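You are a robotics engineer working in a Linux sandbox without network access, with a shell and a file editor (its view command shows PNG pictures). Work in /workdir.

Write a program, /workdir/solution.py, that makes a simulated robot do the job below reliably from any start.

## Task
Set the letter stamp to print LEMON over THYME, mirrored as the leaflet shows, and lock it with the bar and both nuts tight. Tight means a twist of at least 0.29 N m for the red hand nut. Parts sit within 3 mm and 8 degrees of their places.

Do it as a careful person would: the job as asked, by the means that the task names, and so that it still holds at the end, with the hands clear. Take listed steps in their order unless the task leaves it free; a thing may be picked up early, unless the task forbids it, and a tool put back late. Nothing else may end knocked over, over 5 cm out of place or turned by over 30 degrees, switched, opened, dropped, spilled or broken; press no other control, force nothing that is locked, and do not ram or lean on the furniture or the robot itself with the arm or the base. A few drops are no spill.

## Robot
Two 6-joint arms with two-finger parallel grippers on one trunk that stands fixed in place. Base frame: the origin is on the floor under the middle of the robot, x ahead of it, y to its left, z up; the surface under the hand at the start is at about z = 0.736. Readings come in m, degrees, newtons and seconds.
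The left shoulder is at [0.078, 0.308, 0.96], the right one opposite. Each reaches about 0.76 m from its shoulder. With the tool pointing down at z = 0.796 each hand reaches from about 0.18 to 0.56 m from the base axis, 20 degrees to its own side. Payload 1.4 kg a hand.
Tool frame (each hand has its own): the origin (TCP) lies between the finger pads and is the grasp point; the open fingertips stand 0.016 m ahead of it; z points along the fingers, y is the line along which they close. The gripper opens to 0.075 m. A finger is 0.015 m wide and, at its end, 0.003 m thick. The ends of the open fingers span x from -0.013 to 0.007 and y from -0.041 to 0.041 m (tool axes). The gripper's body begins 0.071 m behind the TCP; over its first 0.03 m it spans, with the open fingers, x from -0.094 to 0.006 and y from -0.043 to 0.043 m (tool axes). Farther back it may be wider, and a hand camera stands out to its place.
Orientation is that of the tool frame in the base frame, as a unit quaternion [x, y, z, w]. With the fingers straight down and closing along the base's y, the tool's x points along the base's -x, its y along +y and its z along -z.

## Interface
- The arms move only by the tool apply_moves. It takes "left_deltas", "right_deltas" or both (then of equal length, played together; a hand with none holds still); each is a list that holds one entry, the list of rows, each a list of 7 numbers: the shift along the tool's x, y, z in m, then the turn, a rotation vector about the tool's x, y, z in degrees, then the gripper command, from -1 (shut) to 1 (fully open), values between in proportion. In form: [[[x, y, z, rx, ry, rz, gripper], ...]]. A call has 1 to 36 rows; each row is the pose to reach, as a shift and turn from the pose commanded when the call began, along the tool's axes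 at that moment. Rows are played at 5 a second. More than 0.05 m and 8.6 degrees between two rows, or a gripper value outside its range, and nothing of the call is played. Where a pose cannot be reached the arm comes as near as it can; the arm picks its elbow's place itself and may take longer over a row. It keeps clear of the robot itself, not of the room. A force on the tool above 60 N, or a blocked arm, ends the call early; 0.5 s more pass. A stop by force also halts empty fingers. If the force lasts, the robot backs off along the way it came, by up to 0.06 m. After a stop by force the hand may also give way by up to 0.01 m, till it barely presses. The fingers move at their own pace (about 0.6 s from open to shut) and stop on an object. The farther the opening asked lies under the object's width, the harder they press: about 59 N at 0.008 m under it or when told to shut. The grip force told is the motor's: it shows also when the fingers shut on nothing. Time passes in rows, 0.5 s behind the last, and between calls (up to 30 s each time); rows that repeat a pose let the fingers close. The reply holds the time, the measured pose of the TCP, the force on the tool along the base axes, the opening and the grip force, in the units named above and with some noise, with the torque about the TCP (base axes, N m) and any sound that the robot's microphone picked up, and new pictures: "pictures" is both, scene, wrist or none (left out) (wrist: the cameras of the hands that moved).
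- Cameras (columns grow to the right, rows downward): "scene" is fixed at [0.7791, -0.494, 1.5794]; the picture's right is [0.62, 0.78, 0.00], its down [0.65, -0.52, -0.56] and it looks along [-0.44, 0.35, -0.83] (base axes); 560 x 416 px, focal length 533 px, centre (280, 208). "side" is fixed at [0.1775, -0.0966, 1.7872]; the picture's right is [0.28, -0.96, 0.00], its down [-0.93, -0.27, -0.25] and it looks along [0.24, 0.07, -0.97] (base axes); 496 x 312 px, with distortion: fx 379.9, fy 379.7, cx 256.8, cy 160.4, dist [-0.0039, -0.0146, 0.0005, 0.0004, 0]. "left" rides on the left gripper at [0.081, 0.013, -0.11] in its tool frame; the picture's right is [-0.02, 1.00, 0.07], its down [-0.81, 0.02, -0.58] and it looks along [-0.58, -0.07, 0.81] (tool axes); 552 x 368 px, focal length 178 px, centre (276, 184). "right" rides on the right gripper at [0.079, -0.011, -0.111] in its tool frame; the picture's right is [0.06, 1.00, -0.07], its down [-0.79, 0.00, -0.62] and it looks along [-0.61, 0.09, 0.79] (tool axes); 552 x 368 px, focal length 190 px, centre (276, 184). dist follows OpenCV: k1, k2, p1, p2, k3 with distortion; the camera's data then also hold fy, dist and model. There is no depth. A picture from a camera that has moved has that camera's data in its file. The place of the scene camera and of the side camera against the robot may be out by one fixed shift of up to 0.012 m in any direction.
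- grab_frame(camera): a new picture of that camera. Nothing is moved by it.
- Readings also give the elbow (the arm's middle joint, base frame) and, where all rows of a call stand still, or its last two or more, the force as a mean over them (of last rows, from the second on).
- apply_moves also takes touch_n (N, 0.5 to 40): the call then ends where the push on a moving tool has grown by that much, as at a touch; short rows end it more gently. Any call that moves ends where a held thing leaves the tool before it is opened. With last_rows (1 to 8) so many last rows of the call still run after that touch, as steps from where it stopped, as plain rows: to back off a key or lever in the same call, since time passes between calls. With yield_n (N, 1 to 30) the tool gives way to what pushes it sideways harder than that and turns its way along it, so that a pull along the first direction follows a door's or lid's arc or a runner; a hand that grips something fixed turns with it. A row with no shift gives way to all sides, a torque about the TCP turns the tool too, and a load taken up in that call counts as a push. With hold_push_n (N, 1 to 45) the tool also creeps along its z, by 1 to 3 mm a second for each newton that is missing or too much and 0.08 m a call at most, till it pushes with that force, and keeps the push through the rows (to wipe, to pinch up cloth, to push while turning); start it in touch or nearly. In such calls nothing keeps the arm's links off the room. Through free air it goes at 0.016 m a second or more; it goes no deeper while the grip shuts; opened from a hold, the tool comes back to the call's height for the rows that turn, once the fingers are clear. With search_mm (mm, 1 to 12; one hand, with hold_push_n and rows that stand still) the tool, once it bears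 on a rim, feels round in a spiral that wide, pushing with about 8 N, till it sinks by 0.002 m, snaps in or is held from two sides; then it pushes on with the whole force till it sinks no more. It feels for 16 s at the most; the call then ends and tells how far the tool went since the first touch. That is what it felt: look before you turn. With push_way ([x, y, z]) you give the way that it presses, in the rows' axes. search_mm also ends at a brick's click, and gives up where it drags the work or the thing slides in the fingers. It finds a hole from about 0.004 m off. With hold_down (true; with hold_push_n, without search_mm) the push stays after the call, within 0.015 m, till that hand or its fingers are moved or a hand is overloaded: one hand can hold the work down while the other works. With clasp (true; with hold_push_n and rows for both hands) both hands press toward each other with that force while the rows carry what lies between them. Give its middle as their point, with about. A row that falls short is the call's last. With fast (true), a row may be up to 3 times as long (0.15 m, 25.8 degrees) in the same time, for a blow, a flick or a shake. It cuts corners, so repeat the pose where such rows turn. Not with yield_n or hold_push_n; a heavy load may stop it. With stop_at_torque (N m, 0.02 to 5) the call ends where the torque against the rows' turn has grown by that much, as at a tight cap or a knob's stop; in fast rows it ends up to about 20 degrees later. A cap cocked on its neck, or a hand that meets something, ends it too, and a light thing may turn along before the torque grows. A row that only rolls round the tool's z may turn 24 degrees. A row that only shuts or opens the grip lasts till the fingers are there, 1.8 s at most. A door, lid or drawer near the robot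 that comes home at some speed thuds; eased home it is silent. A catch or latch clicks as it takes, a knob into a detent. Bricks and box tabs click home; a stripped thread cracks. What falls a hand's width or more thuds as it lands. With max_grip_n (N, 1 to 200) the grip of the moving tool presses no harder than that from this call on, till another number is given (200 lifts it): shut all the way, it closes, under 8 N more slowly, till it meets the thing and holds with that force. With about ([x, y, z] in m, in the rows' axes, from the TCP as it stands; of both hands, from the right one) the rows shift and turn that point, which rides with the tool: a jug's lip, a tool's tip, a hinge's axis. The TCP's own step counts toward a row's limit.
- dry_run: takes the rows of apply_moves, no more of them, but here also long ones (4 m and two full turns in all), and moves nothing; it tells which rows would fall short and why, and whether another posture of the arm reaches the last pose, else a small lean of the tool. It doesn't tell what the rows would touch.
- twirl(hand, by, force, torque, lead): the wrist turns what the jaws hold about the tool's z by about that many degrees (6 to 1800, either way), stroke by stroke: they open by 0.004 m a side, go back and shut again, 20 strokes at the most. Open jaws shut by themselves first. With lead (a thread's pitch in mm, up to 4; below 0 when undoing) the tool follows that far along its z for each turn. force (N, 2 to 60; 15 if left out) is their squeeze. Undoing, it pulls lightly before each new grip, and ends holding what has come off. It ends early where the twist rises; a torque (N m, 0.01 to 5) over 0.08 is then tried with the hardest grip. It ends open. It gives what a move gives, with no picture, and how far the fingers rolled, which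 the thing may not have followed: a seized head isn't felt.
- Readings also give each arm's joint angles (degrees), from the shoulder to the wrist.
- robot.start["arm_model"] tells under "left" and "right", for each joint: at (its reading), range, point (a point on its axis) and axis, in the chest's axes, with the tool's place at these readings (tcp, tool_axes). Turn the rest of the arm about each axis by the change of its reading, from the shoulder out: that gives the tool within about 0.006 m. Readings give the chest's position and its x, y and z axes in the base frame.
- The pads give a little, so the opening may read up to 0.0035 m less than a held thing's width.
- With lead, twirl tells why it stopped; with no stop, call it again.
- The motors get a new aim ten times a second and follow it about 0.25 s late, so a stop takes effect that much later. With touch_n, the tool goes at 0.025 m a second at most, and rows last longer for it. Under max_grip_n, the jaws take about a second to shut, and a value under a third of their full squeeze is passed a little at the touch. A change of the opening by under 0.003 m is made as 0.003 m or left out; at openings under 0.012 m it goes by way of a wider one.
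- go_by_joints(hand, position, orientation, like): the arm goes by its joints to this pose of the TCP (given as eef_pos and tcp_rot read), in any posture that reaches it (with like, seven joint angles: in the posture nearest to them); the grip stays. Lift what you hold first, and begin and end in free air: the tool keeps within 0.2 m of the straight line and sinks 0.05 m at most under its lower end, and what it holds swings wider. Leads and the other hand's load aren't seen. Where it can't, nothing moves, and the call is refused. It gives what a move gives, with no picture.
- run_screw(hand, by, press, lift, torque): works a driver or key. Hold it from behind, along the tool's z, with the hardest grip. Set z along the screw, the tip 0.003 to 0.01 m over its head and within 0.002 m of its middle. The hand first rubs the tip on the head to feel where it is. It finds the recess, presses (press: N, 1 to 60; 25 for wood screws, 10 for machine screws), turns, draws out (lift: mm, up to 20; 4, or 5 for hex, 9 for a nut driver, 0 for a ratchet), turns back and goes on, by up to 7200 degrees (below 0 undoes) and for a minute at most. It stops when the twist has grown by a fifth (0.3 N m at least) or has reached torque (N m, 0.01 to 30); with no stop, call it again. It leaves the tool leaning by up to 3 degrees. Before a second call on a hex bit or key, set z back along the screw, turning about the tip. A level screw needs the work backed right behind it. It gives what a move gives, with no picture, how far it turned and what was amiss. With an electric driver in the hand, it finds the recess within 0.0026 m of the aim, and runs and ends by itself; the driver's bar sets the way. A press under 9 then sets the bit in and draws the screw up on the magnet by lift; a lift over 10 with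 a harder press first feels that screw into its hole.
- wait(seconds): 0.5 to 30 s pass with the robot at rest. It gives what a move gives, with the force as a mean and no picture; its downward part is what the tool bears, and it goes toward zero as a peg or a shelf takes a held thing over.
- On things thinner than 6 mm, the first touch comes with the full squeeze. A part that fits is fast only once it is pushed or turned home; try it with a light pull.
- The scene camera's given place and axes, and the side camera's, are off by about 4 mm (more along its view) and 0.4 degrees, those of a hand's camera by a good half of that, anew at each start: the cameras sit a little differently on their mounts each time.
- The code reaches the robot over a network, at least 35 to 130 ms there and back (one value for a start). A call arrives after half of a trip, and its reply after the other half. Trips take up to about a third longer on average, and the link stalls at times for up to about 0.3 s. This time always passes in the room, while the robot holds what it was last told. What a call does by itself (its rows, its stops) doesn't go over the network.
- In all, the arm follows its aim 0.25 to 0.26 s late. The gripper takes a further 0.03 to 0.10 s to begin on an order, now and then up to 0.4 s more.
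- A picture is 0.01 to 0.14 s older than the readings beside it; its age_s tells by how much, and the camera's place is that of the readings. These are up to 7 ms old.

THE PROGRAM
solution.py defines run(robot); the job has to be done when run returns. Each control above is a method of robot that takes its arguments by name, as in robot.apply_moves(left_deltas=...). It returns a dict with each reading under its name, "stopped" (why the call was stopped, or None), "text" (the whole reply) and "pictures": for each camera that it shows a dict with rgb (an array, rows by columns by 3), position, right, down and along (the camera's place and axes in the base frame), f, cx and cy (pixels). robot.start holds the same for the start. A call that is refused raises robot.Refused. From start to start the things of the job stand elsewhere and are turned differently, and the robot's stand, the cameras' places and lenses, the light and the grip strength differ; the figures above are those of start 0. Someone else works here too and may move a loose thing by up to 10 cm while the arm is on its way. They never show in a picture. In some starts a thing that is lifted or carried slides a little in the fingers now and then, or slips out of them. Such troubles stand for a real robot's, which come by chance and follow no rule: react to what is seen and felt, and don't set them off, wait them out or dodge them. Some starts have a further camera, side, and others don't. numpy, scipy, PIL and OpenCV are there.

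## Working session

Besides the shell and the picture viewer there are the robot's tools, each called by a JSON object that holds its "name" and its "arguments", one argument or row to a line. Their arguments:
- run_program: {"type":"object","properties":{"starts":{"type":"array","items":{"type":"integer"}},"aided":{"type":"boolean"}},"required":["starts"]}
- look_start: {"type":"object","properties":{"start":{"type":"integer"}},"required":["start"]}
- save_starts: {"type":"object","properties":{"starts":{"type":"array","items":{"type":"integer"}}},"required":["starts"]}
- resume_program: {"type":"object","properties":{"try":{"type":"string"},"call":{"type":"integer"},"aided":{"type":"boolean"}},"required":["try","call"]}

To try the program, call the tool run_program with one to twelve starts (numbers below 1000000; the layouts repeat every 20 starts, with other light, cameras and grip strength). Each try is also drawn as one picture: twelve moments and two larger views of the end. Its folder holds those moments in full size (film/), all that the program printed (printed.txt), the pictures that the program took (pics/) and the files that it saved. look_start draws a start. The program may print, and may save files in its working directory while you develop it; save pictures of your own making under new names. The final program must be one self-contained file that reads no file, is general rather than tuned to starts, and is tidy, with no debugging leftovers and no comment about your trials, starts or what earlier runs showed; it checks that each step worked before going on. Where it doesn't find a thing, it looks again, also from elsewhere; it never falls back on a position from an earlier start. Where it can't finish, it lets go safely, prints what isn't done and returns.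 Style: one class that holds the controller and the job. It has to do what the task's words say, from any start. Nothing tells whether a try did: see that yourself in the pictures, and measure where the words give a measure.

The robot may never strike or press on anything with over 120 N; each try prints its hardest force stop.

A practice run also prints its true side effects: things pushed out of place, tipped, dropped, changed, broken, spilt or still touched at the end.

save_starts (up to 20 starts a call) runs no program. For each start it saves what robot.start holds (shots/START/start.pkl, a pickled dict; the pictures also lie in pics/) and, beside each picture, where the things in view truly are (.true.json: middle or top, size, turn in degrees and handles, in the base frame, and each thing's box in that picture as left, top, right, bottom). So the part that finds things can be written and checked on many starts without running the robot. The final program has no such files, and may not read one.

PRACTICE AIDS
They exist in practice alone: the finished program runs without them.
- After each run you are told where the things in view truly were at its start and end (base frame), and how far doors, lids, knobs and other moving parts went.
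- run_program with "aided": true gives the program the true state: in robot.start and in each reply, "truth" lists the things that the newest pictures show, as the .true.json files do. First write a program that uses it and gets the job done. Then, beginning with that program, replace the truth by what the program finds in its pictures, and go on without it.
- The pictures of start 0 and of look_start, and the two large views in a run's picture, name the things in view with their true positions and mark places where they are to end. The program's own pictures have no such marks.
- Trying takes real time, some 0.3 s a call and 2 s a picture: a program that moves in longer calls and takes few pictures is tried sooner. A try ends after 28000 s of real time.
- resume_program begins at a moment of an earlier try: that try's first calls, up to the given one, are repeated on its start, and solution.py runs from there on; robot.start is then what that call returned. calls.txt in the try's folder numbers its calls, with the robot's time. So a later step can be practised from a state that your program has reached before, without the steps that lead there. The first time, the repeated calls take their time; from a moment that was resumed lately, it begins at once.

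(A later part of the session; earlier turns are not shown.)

View /workdir/dev/a.png

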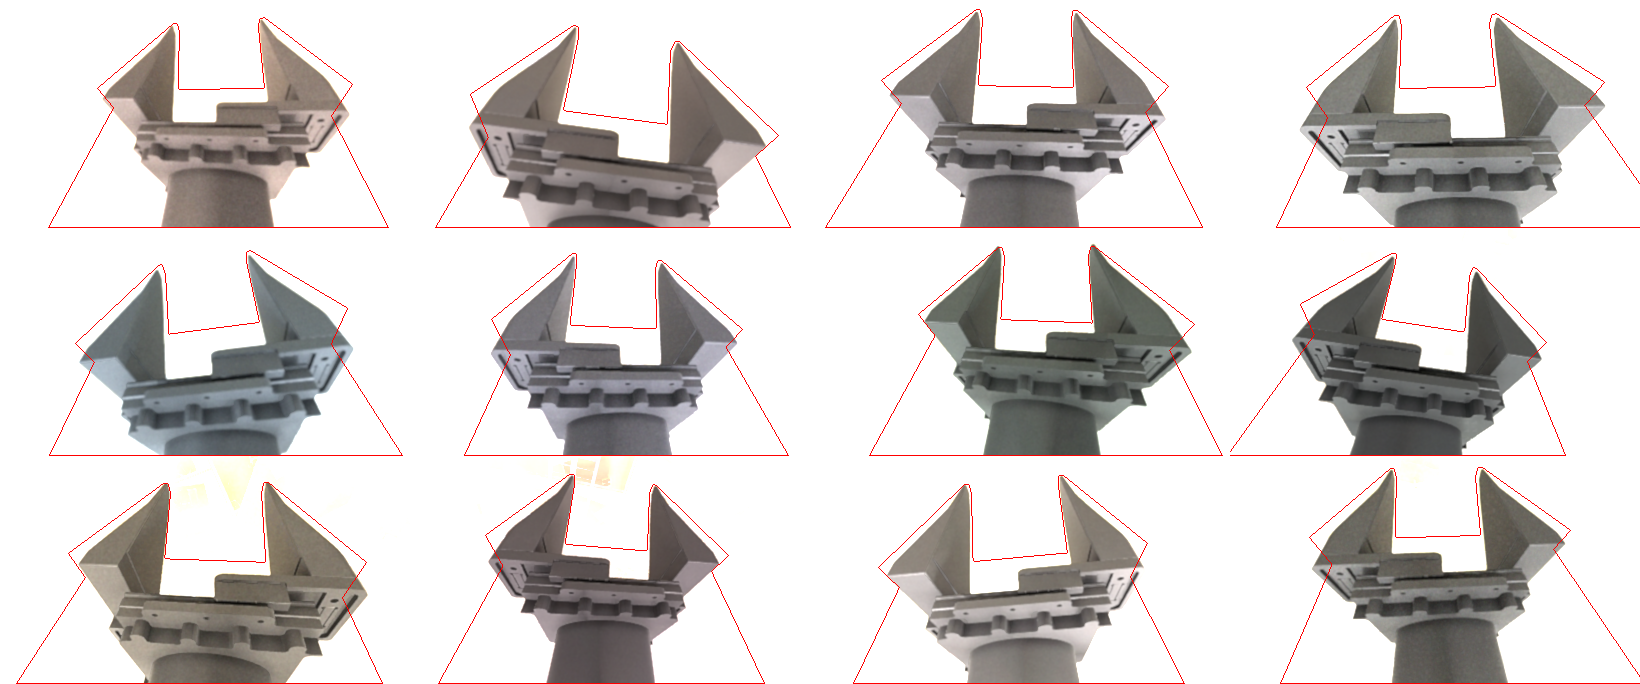

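```bash
cd /workdir && ls && ls src dev runs && wc -l src/*
```

```text
__pycache__
dev
pics
runs
shots
solution.py
src
start0
dev:
a.png
b.png
base.py
blocks.pkl
c.png
crop.py
e1.py
e2.py
e3.py
e4.py
e5.py
e6.py
e7.py
e8.py
g1.py
k1.py
known.pkl
lay.py
lib0.py
mk.sh
mont.py
o1.txt
o2.txt
obs.pkl
par.sh
rec.py
sv_1.pkl
sv_13.pkl
sv_14.pkl
sv_17.pkl
sv_3.pkl
sv_6.pkl
t1.py
t10.py
t11.py
t12.py
t2.py
t3.py
t4.py
t5.py
t6.py
t7.py
t8.py
t9.py
truth.py
tv_1.pkl
tv_13.pkl
tv_14.pkl
tv_17.pkl
tv_3.pkl
tv_6.pkl
v0.py
v1.py
v2.py
v3.py

runs:
002_start14
003_start0
004_start0
005_start0
006_start0
007_start0
008_start0
009_start0
010_start0
010_start1
010_start2
010_start3
010_start4
010_start5
010_start6
010_start7
010_start8
010_start9
011_start0
011_start1
011_start3
011_start8
012_start2
012_start4
012_start9
013_start12
013_start13
013_start14
013_start17
013_start3
013_start6
014_start1
014_start13
014_start14
014_start17
014_start3
014_start6

src:
p1_geom.py
p2_shapes.py
p3_vision.py
p4_plan.py
p5_job.py
  106 src/p1_geom.py
  112 src/p2_shapes.py
  270 src/p3_vision.py
   47 src/p4_plan.py
  229 src/p5_job.py
  764 total
```

```bash
cd /workdir && cat src/p1_geom.py src/p2_shapes.py
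```

```text
"""Sets the letter stamp: two rows of type, the lock bar and both hand nuts.

Lengths are in metres and angles in degrees; the parts' shapes are in millimetres at nominal size.
"""
from functools import lru_cache
from itertools import product
from types import SimpleNamespace

import cv2
import numpy as np
from scipy import ndimage
from scipy.optimize import least_squares
from scipy.spatial.transform import Rotation

# ---------------------------------------------------------------- poses


def turn(axis, angle):
    """Turn about axis 0, 1 or 2 as a 4x4 pose; an array of angles gives an array of poses."""
    angle = np.radians(angle)
    i, j = (axis + 1) % 3, (axis + 2) % 3
    pose = np.tile(np.eye(4), np.shape(angle) + (1, 1))
    pose[..., i, i] = pose[..., j, j] = np.cos(angle)
    pose[..., j, i] = np.sin(angle)
    pose[..., i, j] = -np.sin(angle)
    return pose


def shift(x=0.0, y=0.0, z=0.0):
    """Shift as a 4x4 pose; arrays give an array of poses."""
    offset = np.stack(np.broadcast_arrays(x, y, z), -1)
    pose = np.tile(np.eye(4), offset.shape[:-1] + (1, 1))
    pose[..., :3, 3] = offset
    return pose


def from_vector(vector):
    """Pose from a shift and a rotation vector."""
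    pose = np.eye(4)
    pose[:3, 3] = vector[:3]
    pose[:3, :3] = cv2.Rodrigues(np.radians(np.asarray(vector[3:6], float)))[0]
    return pose


def to_vector(pose):
    """Shift and rotation vector of a pose."""
    spin = Rotation.from_matrix(pose[..., :3, :3]).as_rotvec(degrees=True)
    return np.concatenate([pose[..., :3, 3], spin], -1)


def apply(pose, points):
    return np.asarray(points) @ pose[:3, :3].T + pose[:3, 3]


def heading(vector):
    return np.degrees(np.arctan2(vector[1], vector[0]))


def wrap(angle, period=360.0):
    return (angle + period / 2) % period - period / 2


inv = np.linalg.inv
norm = np.linalg.norm
DOWN = turn(1, 180)

# ---------------------------------------------------------------- the arms

HANDS = ("left", "right")
ARM_BASE = {"left": np.array([0.06, 0.3, 0.96]), "right": np.array([0.06, -0.3, 0.96])}
SHOULDER, UPPER_ARM, FOREARM, WRIST, TOOL = 0.02, 0.264, (0.245, 0.06), 0.074, (0.044, 0.1663)
JOINT_LOW = np.array([-100, -60, 28, -84, 20, -114])
JOINT_HIGH = np.array([100, 112, 168, 85, 160, 114])


def forward(hand, joints):
    """Tool poses for joint angles, both arms counted with the signs of the right one."""
    q = np.moveaxis(np.asarray(joints, float), -1, 0)
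    return (shift(*ARM_BASE[hand]) @ turn(2, q[0]) @ shift(SHOULDER) @ turn(1, q[1])
            @ shift(z=UPPER_ARM) @ turn(1, q[2] - 90) @ shift(FOREARM[0], 0, FOREARM[1])
            @ turn(1, q[3] - 90) @ shift(z=-WRIST) @ turn(0, 90 - q[4]) @ turn(2, -q[5])
            @ shift(-TOOL[0], 0, -TOOL[1]) @ DOWN)


def inverse(hand, poses):
    """Joint angles for tool poses; out of reach, the elbow comes out straight."""
    x, y, z, tcp = (np.moveaxis(poses[..., :3, k], -1, 0) for k in range(4))
    wrist = [tcp[k] - TOOL[1] * z[k] - TOOL[0] * x[k] - ARM_BASE[hand][k] for k in range(3)]
    swing = np.arctan2(wrist[1], wrist[0])
    c, s = np.cos(swing), np.sin(swing)
    pitch = np.arctan2(-z[0] * c - z[1] * s, -z[2])
    lean = np.arcsin(np.clip(z[0] * s - z[1] * c, -1, 1))
    ahead = np.array([c * np.cos(pitch), s * np.cos(pitch), -np.sin(pitch)])
    roll = np.arctan2((y * ahead).sum(0), -(x * ahead).sum(0))
    out = np.hypot(wrist[0], wrist[1]) + WRIST * np.sin(pitch) - SHOULDER
    up = wrist[2] + WRIST * np.cos(pitch)
    lower = np.hypot(*FOREARM)
    bend = np.arccos(np.clip((out**2 + up**2 - UPPER_ARM**2 - lower**2) / (2 * UPPER_ARM * lower), -1, 1))
    shoulder = np.arctan2(out, up) - np.arctan2(lower * np.sin(bend), UPPER_ARM + lower * np.cos(bend))
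    elbow = bend + np.arctan2(FOREARM[1], FOREARM[0])
    return np.degrees(np.stack([swing, shoulder, elbow, pitch - shoulder - elbow + np.pi, lean + np.pi / 2, roll], -1))


def within_limits(joints):
    return ((joints > JOINT_LOW) & (joints < JOINT_HIGH)).all(-1)


# ---------------------------------------------------------------- the parts' shapes

MM = 0.001
PLATE, STUD, POCKET_DEPTH, PITCH, ROW, STUD_X = 32.0, 17.0, 8.0, 16.5, 17.0, 72.0
FOOT, STEM, STEM_SIZE = 8.0, 30.5, (13.6, 15.8)
SIZE = {"block": (13.6, 24.0, 33.0), "nut": (25.2, 25.2, 13.0), "bar": (168.0, 16.4, 8.0),
        "stamp": (180.0, 80.0, PLATE)}
ROWS = {"LEMON": ROW, "THYME": -ROW}


def rectangle(length, width, x=0.0, y=0.0):
    return np.array([(1, 1), (-1, 1), (-1, -1), (1, -1)]) * [length / 2, width / 2] + [x, y]


def circle(radius, x=0.0, count=12):
    angle = np.linspace(0, 2 * np.pi, count, endpoint=False)
    return np.stack([x + radius * np.cos(angle), radius * np.sin(angle)], 1)


# The strokes of each letter as it prints; the type carries their mirror image.
STROKES = {
    "L": [[(-1, 1), (-1, -1), (0.9, -1)]],
    "E": [[(1, 1), (-1, 1), (-1, -1), (1, -1)], [(-1, 0), (0.5, 0)]],
    "M": [[(-1, -1), (-1, 1), (0, -0.3), (1, 1), (1, -1)]],
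    "O": [circle(1.0)[np.arange(13) % 12]],
    "N": [[(-1, -1), (-1, 1), (1, -1), (1, 1)]],
    "T": [[(-1, 1), (1, 1)], [(0, 1), (0, -1)]],
    "H": [[(-1, 1), (-1, -1)], [(1, 1), (1, -1)], [(-1, 0), (1, 0)]],
    "Y": [[(-1, 1), (0, -0.1), (1, 1)], [(0, -0.1), (0, -1)]],
    "A": [[(-1, -1), (0, 1), (1, -1)], [(-0.7, -0.4), (0.7, -0.4)]],
    "R": [[(-1, -1), (-1, 1), (0.6, 1), (1, 0.5), (0.6, 0), (-1, 0)], [(0, 0), (1, -1)]],
}
LETTER_SPAN, STROKE_WIDTH, STROKE_END = (4.25, 5.65), 1.9, 0.6


def letter_outlines(letter):
    outlines = []
    for line in STROKES.get(letter, STROKES["O"]):
        points = np.array(line) * LETTER_SPAN * [-1, 1]
            stroke = rectangle(norm(b - a) + 2 * STROKE_END, STROKE_WIDTH)
            outlines.append(stroke @ turn(2, heading(b - a))[:2, :2].T + (a + b) / 2)
    return outlines


# Colours against the table's, in linear light.
COLOUR = {"cream": (1.0, 1.0, 1.0), "ink": (0.08, 0.06, 0.07), "wood": (0.12, 0.06, 0.05), "steel": (1.0, 1.1, 1.7),
          "brass": (0.9, 0.5, 0.06), "red": (0.8, 0.08, 0.1), "hole": (0.06, 0.04, 0.04), "rim": (0.25, 0.2, 0.2)}


def layers_of(name):
    """A part as layers from the bottom up: outlines, lower and upper height, material."""
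    length, width, height = SIZE[kind_of(name)]
    if name == "stamp":
        pockets = [rectangle(14.6, 25.0, k * PITCH, y) for k in range(-2, 3) for y in ROWS.values()]
        plate, floor = [rectangle(172.0, 72.0)], PLATE - POCKET_DEPTH
        return [([rectangle(length, width)], 0, floor, "wood"), (plate, floor, PLATE, "rim"),
                (plate, PLATE, PLATE, "steel"), (pockets, PLATE, PLATE, "hole")]
    if name == "bar":
        return [([rectangle(length, width)], 0, height, "brass"),
                ([circle(3.5, x) for x in (-STUD_X, STUD_X)], height, height, "hole")]
    if name == "nut":
        lobes = length / 2 - 1.3 * (1 + np.cos(np.arange(36) * np.pi / 3))
        return [([circle(lobes, count=36)], 0, height, "red"), ([circle(3.0)], height, height, "hole")]
    return [([rectangle(length, width)], 0, FOOT, "cream"), ([rectangle(*STEM_SIZE)], FOOT, STEM, "cream"),
            (letter_outlines(name), STEM, height, "ink")]


def kind_of(name):
    """Blocks are named by their letter, or "?" while it is unread; other parts by their kind."""
    return name if name in SIZE else "block"


def build_shape(layers, scale):
    """Flat faces of a stack of layers; faces of one material that look the same way share a shade."""
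    faces, shades = [], {}
    for outlines, low, high, material in layers:
        for outline in outlines if high > low else ():
            for a, b in zip(outline, np.roll(outline, -1, 0)):
                normal = np.array([b[1] - a[1], a[0] - b[0], 0]) / norm(b - a)
                way = "top" if material == "ink" else round(heading(normal) / 90) % 4
                faces.append(([(*a, low), (*b, low), (*b, high), (*a, high)], normal, (material, way), (low + high) / 2))
        for outline in outlines:
            faces.append(([(*p, high) for p in outline], (0, 0, 1), (material, "top"), (low + high) / 2))
            if low == 0:
                faces.append(([(*p, low) for p in outline], (0, 0, -1), (material, "bottom"), high / 2))
    corners, normals, keys, levels = zip(*faces)
    shade = np.array([shades.setdefault(key, len(shades)) for key in keys])
    points, first = np.concatenate(corners) * scale * MM, np.cumsum([0] + [len(c) for c in corners])
    colours = np.array([np.multiply(COLOUR[material], 1.0 if way == "top" else 0.55) for material, way in shades])
    return SimpleNamespace(points=points, first=first, normals=np.array(normals, float), shade=shade, colours=colours,
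                           offsets=(points[first[:-1]] * normals).sum(1), levels=np.array(levels) * scale * MM)


@lru_cache(maxsize=None)
def shape_of(name, scale, fitted=()):
    """Shape of a part, with the parts (name, x, y, z) that have been fitted to it."""
    stack = {}
    for part, x, y, z in ((name, 0, 0, 0),) + fitted:
        for outlines, low, high, material in layers_of(part):
            low, high = (max(h + z, PLATE) if z else h for h in (low, high))
            stack.setdefault((low, high, material), []).extend(outline + [x, y] for outline in outlines)
    return build_shape([(outlines, *key) for key, outlines in stack.items()], scale)


def finger_corners(side, opening):
    """Corners of one wedge-shaped finger in the tool frame."""
    sections = [(16, -3, 6, 3), (0, -13, 7, 6), (-60, -62, 14, 26)]
    return np.array([(x * MM, side * (opening / 2 + y * MM), z * MM)
                     for z, back, front, thick in sections for x in (back, front) for y in (0, thick)])
```

```bash
cd /workdir && cat src/p3_vision.py
```

```text
# ---------------------------------------------------------------- pictures

LINEAR_LIGHT = ((np.arange(256) / 255) ** 2.2).astype(np.float32)


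def blur(image, sigma):
    return cv2.GaussianBlur(image, (0, 0), sigma).reshape(image.shape)


def disc(radius):
    return cv2.getStructuringElement(cv2.MORPH_ELLIPSE, (2 * radius + 1,) * 2)


def masked_blur(image, mask, sigma, elsewhere=None):
    """Local mean of a colour image over the pixels of the mask alone."""
    weight = mask.astype(np.float32)[..., None]
    return (blur(image * weight, sigma) + 0.01 * (image if elsewhere is None else elsewhere)) / (blur(weight, sigma) + 0.01)


def fill_in(image, mask, sigma):
    """The colours under the mask, carried out over the whole image."""
    overall = image[mask].mean(0) if mask.any() else image.mean((0, 1))
    return masked_blur(image, mask, sigma, masked_blur(image, mask, 3 * sigma, overall))


def correlation(a, b):
    if len(a) < 8:
        return 0.0
    a, b = a - a.mean(), b - b.mean()
    return float(a @ b / (norm(a) * norm(b) + 1e-9))


def camera_pose(picture):
    u, _, v = np.linalg.svd(np.array([picture["right"], picture["down"], picture["along"]]).T)
    pose = shift(*picture["position"])
    pose[:3, :3] = u @ v
    return pose


def make_view(picture, pose):
    """A picture in linear light, with its lens, its pose and the mask of what is not hidden."""
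    lens = np.array([[picture["f"], 0, picture["cx"] - 0.5], [0, picture["f"], picture["cy"] - 0.5], [0, 0, 1]])
    light = blur(LINEAR_LIGHT[np.asarray(picture["rgb"])], 0.7)
    return SimpleNamespace(light=light, lens=lens, pose=pose, clear=np.ones(light.shape[:2], np.uint8))


def shrink(view, factor):
    if factor == 1:
        return view
    light = blur(view.light, 0.75 * factor)[::factor, ::factor]
    clear = cv2.erode(view.clear, disc(factor))[::factor, ::factor]
    return SimpleNamespace(light=light, clear=clear, pose=view.pose, lens=view.lens / [[factor], [factor], [1]])


def project(lens, points):
    """Pixels of points that are given in the camera's frame."""
    return (points / np.maximum(points[..., 2:], 0.005))[..., :2] * lens[0, 0] + lens[:2, 2]


def hide_gripper(view, mount, opening):
    """Takes the fingers and the gripper's body out of a hand camera's mask."""
    body = np.array(list(product((-0.09, 0.014), (-0.048, 0.048), (-0.062, -0.16))))
    for corners in (finger_corners(-1, opening), finger_corners(1, opening), body):
        hull = cv2.convexHull(np.round(project(view.lens, apply(inv(mount), corners))).astype(np.int32))
        cv2.fillConvexPoly(view.clear, hull, 0)
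    view.clear = cv2.erode(view.clear, disc(1))


def render(shape, pose, lens, size, fine):
    """Number of the face (from 1) at each pixel, on a grid `fine` times finer; pose is in the camera's frame."""
    eye = inv(pose)[:3, 3]
    corners = np.round(((project(lens, apply(pose, shape.points)) + 0.5) * fine - 0.5) * 16).astype(np.int32)
    image = np.zeros((size[1] * fine, size[0] * fine), np.uint16)
    order = np.argsort(-abs(shape.levels - eye[2]), kind="stable")
    for k in order[(shape.normals @ eye > shape.offsets)[order]]:
        cv2.fillPoly(image, [corners[shape.first[k]:shape.first[k + 1]]], int(k) + 1, shift=4)
    return image


def compare(view, shape, pose, softness):
    """Renders a shape at a pose and compares it with the picture; None where too little of it is in view.

    The background is carried in from around the shape, and each shade gets the colour that suits the picture
    best. `slopes` tells how the rendering changes as the shape moves, bright areas bleed and edges soften.
    """
    pose = inv(view.pose) @ pose
    points = apply(pose, shape.points)
    corners = project(view.lens, points)
    low = np.maximum(corners.min(0).astype(int) - 8, 0)
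    high = np.minimum(corners.max(0).astype(int) + 9, view.clear.shape[::-1])
    if (high - low).min() < 14 or points[:, 2].min() < 0.02:
        return None
    size, window = tuple((high - low).tolist()), np.s_[low[1]:high[1], low[0]:high[0]]
    light, clear, lens = view.light[window], view.clear[window] > 0, view.lens.copy()
    lens[:2, 2] -= low
    fine = 7 if size[0] * size[1] < 10000 else 5
    faces = render(shape, pose, lens, size, fine)
    shades = np.append(0, shape.shade + 1).astype(np.uint8).take(faces)
    cover = np.dstack([cv2.resize(cv2.inRange(shades, k, k), size, interpolation=cv2.INTER_AREA)
                       for k in range(len(shape.colours) + 1)])
    near = cv2.dilate((cover[..., 0] < 200).astype(np.uint8), disc(2)) > 0
    used = near & clear
    if used.sum() < 40:
        return None

    cover = blur(cover.astype(np.float32) / 255, softness**0.5)
    behind = fill_in(light, clear & ~near, 1.5)
    gain = 1 / (masked_blur(light, clear, 3.0).mean(2, keepdims=True) + 0.003)
    known, largest = cover[..., :1] * behind, 1 + cover[..., 1:].sum((0, 1)).argmax()
    pure = cv2.erode(((cover[..., largest] > 0.9) & clear).astype(np.uint8), disc(1)) > 0
    if pure.sum() > 150:
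        known = known + cover[..., [largest]] * (fill_in(light, pure, 3.0) - light[pure].mean(0))
    share, rest = (cover[..., 1:] * gain)[used], ((light - known) * gain)[used]
    ridge = 0.01 * gain.mean()**2
    colours = np.linalg.solve(share.T @ share + ridge * np.eye(share.shape[1]), share.T @ rest + ridge * light[used].mean(0))
    dark = shape.colours.max(1) < 0.3
    colours[dark] = np.minimum(colours[dark], 0.35 * np.average(colours[~dark], 0, share.sum(0)[~dark] + 1e-6).max())
    model = known + cover[..., 1:] @ np.maximum(colours, 0).astype(np.float32)
    error, contrast = (((image - masked_blur(image, used, 2.0)) * gain)[used] for image in (light - model, light - behind))

    face = faces[fine // 2::fine, fine // 2::fine].astype(int) - 1
    rays = np.dstack([*np.meshgrid(*map(np.arange, size)), np.ones(face.shape)]) @ inv(lens).T
    facing = np.minimum((rays * (shape.normals @ pose[:3, :3].T)[face]).sum(2), -1e-6)
    depth = np.where(face >= 0, (shape.offsets - shape.normals @ inv(pose)[:3, 3])[face] / facing, np.inf)
    depth = cv2.erode(depth.clip(points[:, 2].min(), points[:, 2].max()), disc(2))[used][:, None, None]
    rays = rays[used][:, None]
    across, down = ((cv2.Scharr(model, -1, *way, scale=1 / 32) * gain)[used] for way in ((1, 0), (0, 1)))
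    push = np.dstack([-across, -down, across * rays[..., 0] + down * rays[..., 1]]) * lens[0, 0] / depth
    twist = np.cross(rays * depth - pose[:3, 3], push)
    slopes = np.dstack([push @ view.pose[:3, :3].T * MM, np.radians(twist @ view.pose[:3, :3].T),
                        np.hypot(across, down), (cv2.Laplacian(model, -1) * gain)[used]])
    marks = used & (cover[..., 1:][..., dark].sum(2) > 0.05) & (cover[..., 0] < 0.15)
    detail = correlation(light[marks].sum(1), model[marks].sum(1))
    return SimpleNamespace(detail=detail, error=error, contrast=contrast, slopes=slopes.reshape(-1, 8), seen=used.sum() / near.sum(),
                           debug=(light, model, used))


def fit(view, shape, guess, spread, stages=(1,), steps=7):
    """Moves a shape until its rendering matches the picture, which is first shrunk by each factor of `stages`.

    `spread` is how far the guess may be off, in mm and degrees along the axes of the view's frame. The result
    holds the pose, the share of the local contrast that it explains, and how firmly the picture fixes the pose.
    """
    result = SimpleNamespace(pose=guess, score=0.0, firmness=np.zeros((6, 6)), seen=0.0, detail=0.0)
    prior, moved = np.diag(np.append(1 / np.square(spread), [0, 0])), np.zeros(8)
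    for factor in stages:
        small, softness = shrink(view, factor), 0.9
        for _ in range(steps * factor):
            match = compare(small, shape, result.pose, softness)
            if match is None:
                result.score = 0.0
                break
            misfit = (match.error**2).mean(1)
            weight = np.repeat(1 / (1 + misfit / (8 * misfit.mean() + 1e-9)), 3) / (30 * misfit.mean() + 1e-4)
            normal = match.slopes.T @ (match.slopes * weight[:, None]) + np.diag([0] * 6 + [10, 10])
            step = np.linalg.solve(normal + prior, match.slopes.T @ (match.error.ravel() * weight) - prior @ moved)
            moved += step
            softness = np.clip(softness + 2 * step[7], 0.45, 1.6)
            result.pose = (shift(*guess[:3, 3]) @ from_vector(moved[:6] * [MM, MM, MM, 1, 1, 1])
                           @ shift(*-guess[:3, 3]) @ guess)
            unexplained = match.error.ravel() - match.slopes[:, 6:] @ step[6:].clip(-0.25, 0.25)
            result.score = max(0.0, 1 - (unexplained**2).sum() / ((match.contrast**2).sum() + 1e-9))
            result.firmness = normal[:6, :6] - normal[:6, 6:] @ inv(normal[6:, 6:]) @ normal[6:, :6]
            result.seen, result.detail = match.seen, match.detail
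            result.debug = match.debug
            if step[:6] @ result.firmness @ step[:6] < 0.1 / factor:
                break
    return result


def plan_view(view, centre, reach, cell):
    """The picture laid on the level plane through `centre`: colours, mask and the place of each cell."""
    steps = np.arange(-round(reach / cell), round(reach / cell) + 1) * cell
    places = np.dstack(np.meshgrid(steps, -steps) + (np.zeros((len(steps),) * 2),)) + centre
    pixels = project(view.lens, apply(inv(view.pose), places)).astype(np.float32)
    light = cv2.remap(view.light, pixels, None, cv2.INTER_LINEAR, borderMode=cv2.BORDER_REPLICATE)
    return light + 0.002, cv2.remap(view.clear, pixels, None, cv2.INTER_NEAREST) > 0, places


def plan_sketch(shape, pose, centre, eye, count, cell):
    """What plan_view would show of a shape on the bare table, seen from `eye`."""
    offset = (eye - centre) / cell
    lens = np.array([[offset[2], 0, count + offset[0]], [0, offset[2], count - offset[1]], [0, 0, 1]])
    size = (2 * count + 1,) * 2
    faces = render(shape, inv(shift(*eye) @ turn(0, 180)) @ pose, lens, size, 4)
    colours = np.vstack([(0.9, 0.9, 0.9), shape.colours[shape.shade]]).astype(np.float32)
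    return blur(cv2.resize(colours.take(faces, 0), size, interpolation=cv2.INTER_AREA), 0.9)


def peaks(scores, least, radius, count):
    rows, columns = np.nonzero((scores > least) & (scores == cv2.dilate(scores, disc(radius))))
    return sorted(zip(rows, columns), key=lambda at: -scores[at])[:count]


def seek(view, shape, poses, height, reach, cell, count=1):
    """Rough poses: each of `poses` is slid over the level plane at `height`, by up to `reach`."""
    def features(light, clear):
        tone = np.log(light) @ np.float32([[0, 1, 0], [0.6, -1, -1], [0, 0, 1]])
        return (tone - masked_blur(tone, clear, 4.0)) * clear[..., None]

    centre = np.array([*poses[0][:2, 3], height])
    half = int(norm(shape.points[:, :2], axis=1).max() / cell) + 7
    light, clear, places = plan_view(view, centre, reach + half * cell, cell)
    image, scores = features(light, clear), []
    for pose in poses:
        sketch = plan_sketch(shape, pose, centre, view.pose[:3, 3], half, cell)
        pattern = features(sketch, np.ones(sketch.shape[:2], bool))
        covered = cv2.dilate((abs(sketch - 0.9).max(2) > 0.05).astype(np.float32), disc(4))
        energy = cv2.matchTemplate((image**2).sum(2) + 0.02, covered, cv2.TM_CCORR)
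        scores.append(cv2.matchTemplate(image, pattern, cv2.TM_CCORR) / np.sqrt(energy) / norm(pattern))
    best, scores = np.argmax(scores, 0), np.max(scores, 0)
    return [(scores[at], shift(*places[half:, half:][at] - centre) @ poses[best[at]]) for at in peaks(scores, 0.25, 5, count)]


@lru_cache(maxsize=None)
def letter_patterns():
    """Every letter at every turn, as seen from straight above."""
    keys = list(product(STROKES, range(0, 360, 12)))
    top = np.array([0, 0, SIZE["block"][2] * MM])
    patterns = np.sqrt([plan_sketch(shape_of(letter, 1.0), turn(2, yaw), top, top * 100, 8, MM).mean(2)[disc(8) > 0]
                        for letter, yaw in keys])
    patterns -= patterns.mean(1, keepdims=True)
    return keys, patterns / norm(patterns, axis=1, keepdims=True)


def seek_letters(view, centre, reach, scale):
    """For each spot round `centre` (on the table) that looks like an upright block, its likeliest letters and poses."""
    rise = np.array([0, 0, (STEM + 1) * scale * MM])
    light, clear, places = plan_view(view, centre + rise, reach + 0.01, scale * MM)
    grey = np.sqrt(light.mean(2))
    strokes = blur(1 - grey / cv2.morphologyEx(grey, cv2.MORPH_CLOSE, disc(5)), 3.0)
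    sight = places - view.pose[:3, 3]
    steep = norm(sight[..., :2], axis=2) < -1.6 * sight[..., 2]
    inside = cv2.erode(clear.astype(np.uint8), disc(8), borderValue=0) > 0
    rows, columns = np.nonzero((strokes > 0.035) & steep & inside)
    windows = np.lib.stride_tricks.sliding_window_view(grey, (17, 17))[rows - 8, columns - 8][:, disc(8) > 0]
    windows = windows - windows.mean(1, keepdims=True)
    keys, patterns = letter_patterns()
    match = (windows / (norm(windows, axis=1, keepdims=True) + 1e-6)) @ patterns.T
    scores, index = np.zeros(grey.shape, np.float32), np.zeros(grey.shape, int)
    scores[rows, columns], index[rows, columns] = match.max(1), np.arange(len(rows))
    spots = []
    for row, column in peaks(scores, 0.6, 8, 25):
        around = np.s_[row - 3:row + 4, column - 3:column + 4]
        local = match[index[around].ravel()] * (scores[around].reshape(-1, 1) > 0)
        by_turn = local.max(0).reshape(len(STROKES), -1)
        by_turn = (by_turn * (by_turn >= ndimage.maximum_filter1d(by_turn, 5, mode="wrap"))).ravel()
        spots.append([(keys[k][0], shift(*places[around].reshape(-1, 3)[local[:, k].argmax()] - rise) @ turn(2, keys[k][1]))
                      for k in np.argsort(-by_turn)[:6] if by_turn[k] > by_turn.max() - 0.15])
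    return spots


def sight(view, kind, centre, reach, scale, spread=(6, 6, 4, 2, 2, 10)):
    """All upright blocks, nuts or bars that a picture shows within `reach` of a point on the table."""
    if kind == "block":
        spots = seek_letters(view, centre, reach, scale)
    else:
        yaws, cell = {"nut": (np.arange(0, 60, 15), 0.0015), "bar": (np.arange(0, 180, 5), 0.003)}[kind]
        top = centre[2] + SIZE[kind][2] * scale * MM
        found = seek(view, shape_of(kind, scale), shift(*centre) @ turn(2, yaws), top, reach, cell, 4)
        spots = [[(kind, pose)] for likeness, pose in found if likeness > 0.55]
    sightings = []
    for guesses in spots:
        matches = [fit(view, shape_of(name, scale), pose, spread, (3, 1) if kind == "bar" else (1,)) for name, pose in guesses]
        best = np.argmax([match.score for match in matches])
        if matches[best].score > 0.5:
            sightings.append(SimpleNamespace(name=guesses[best][0], view=view, scale=scale, **vars(matches[best])))
    return sightings
```

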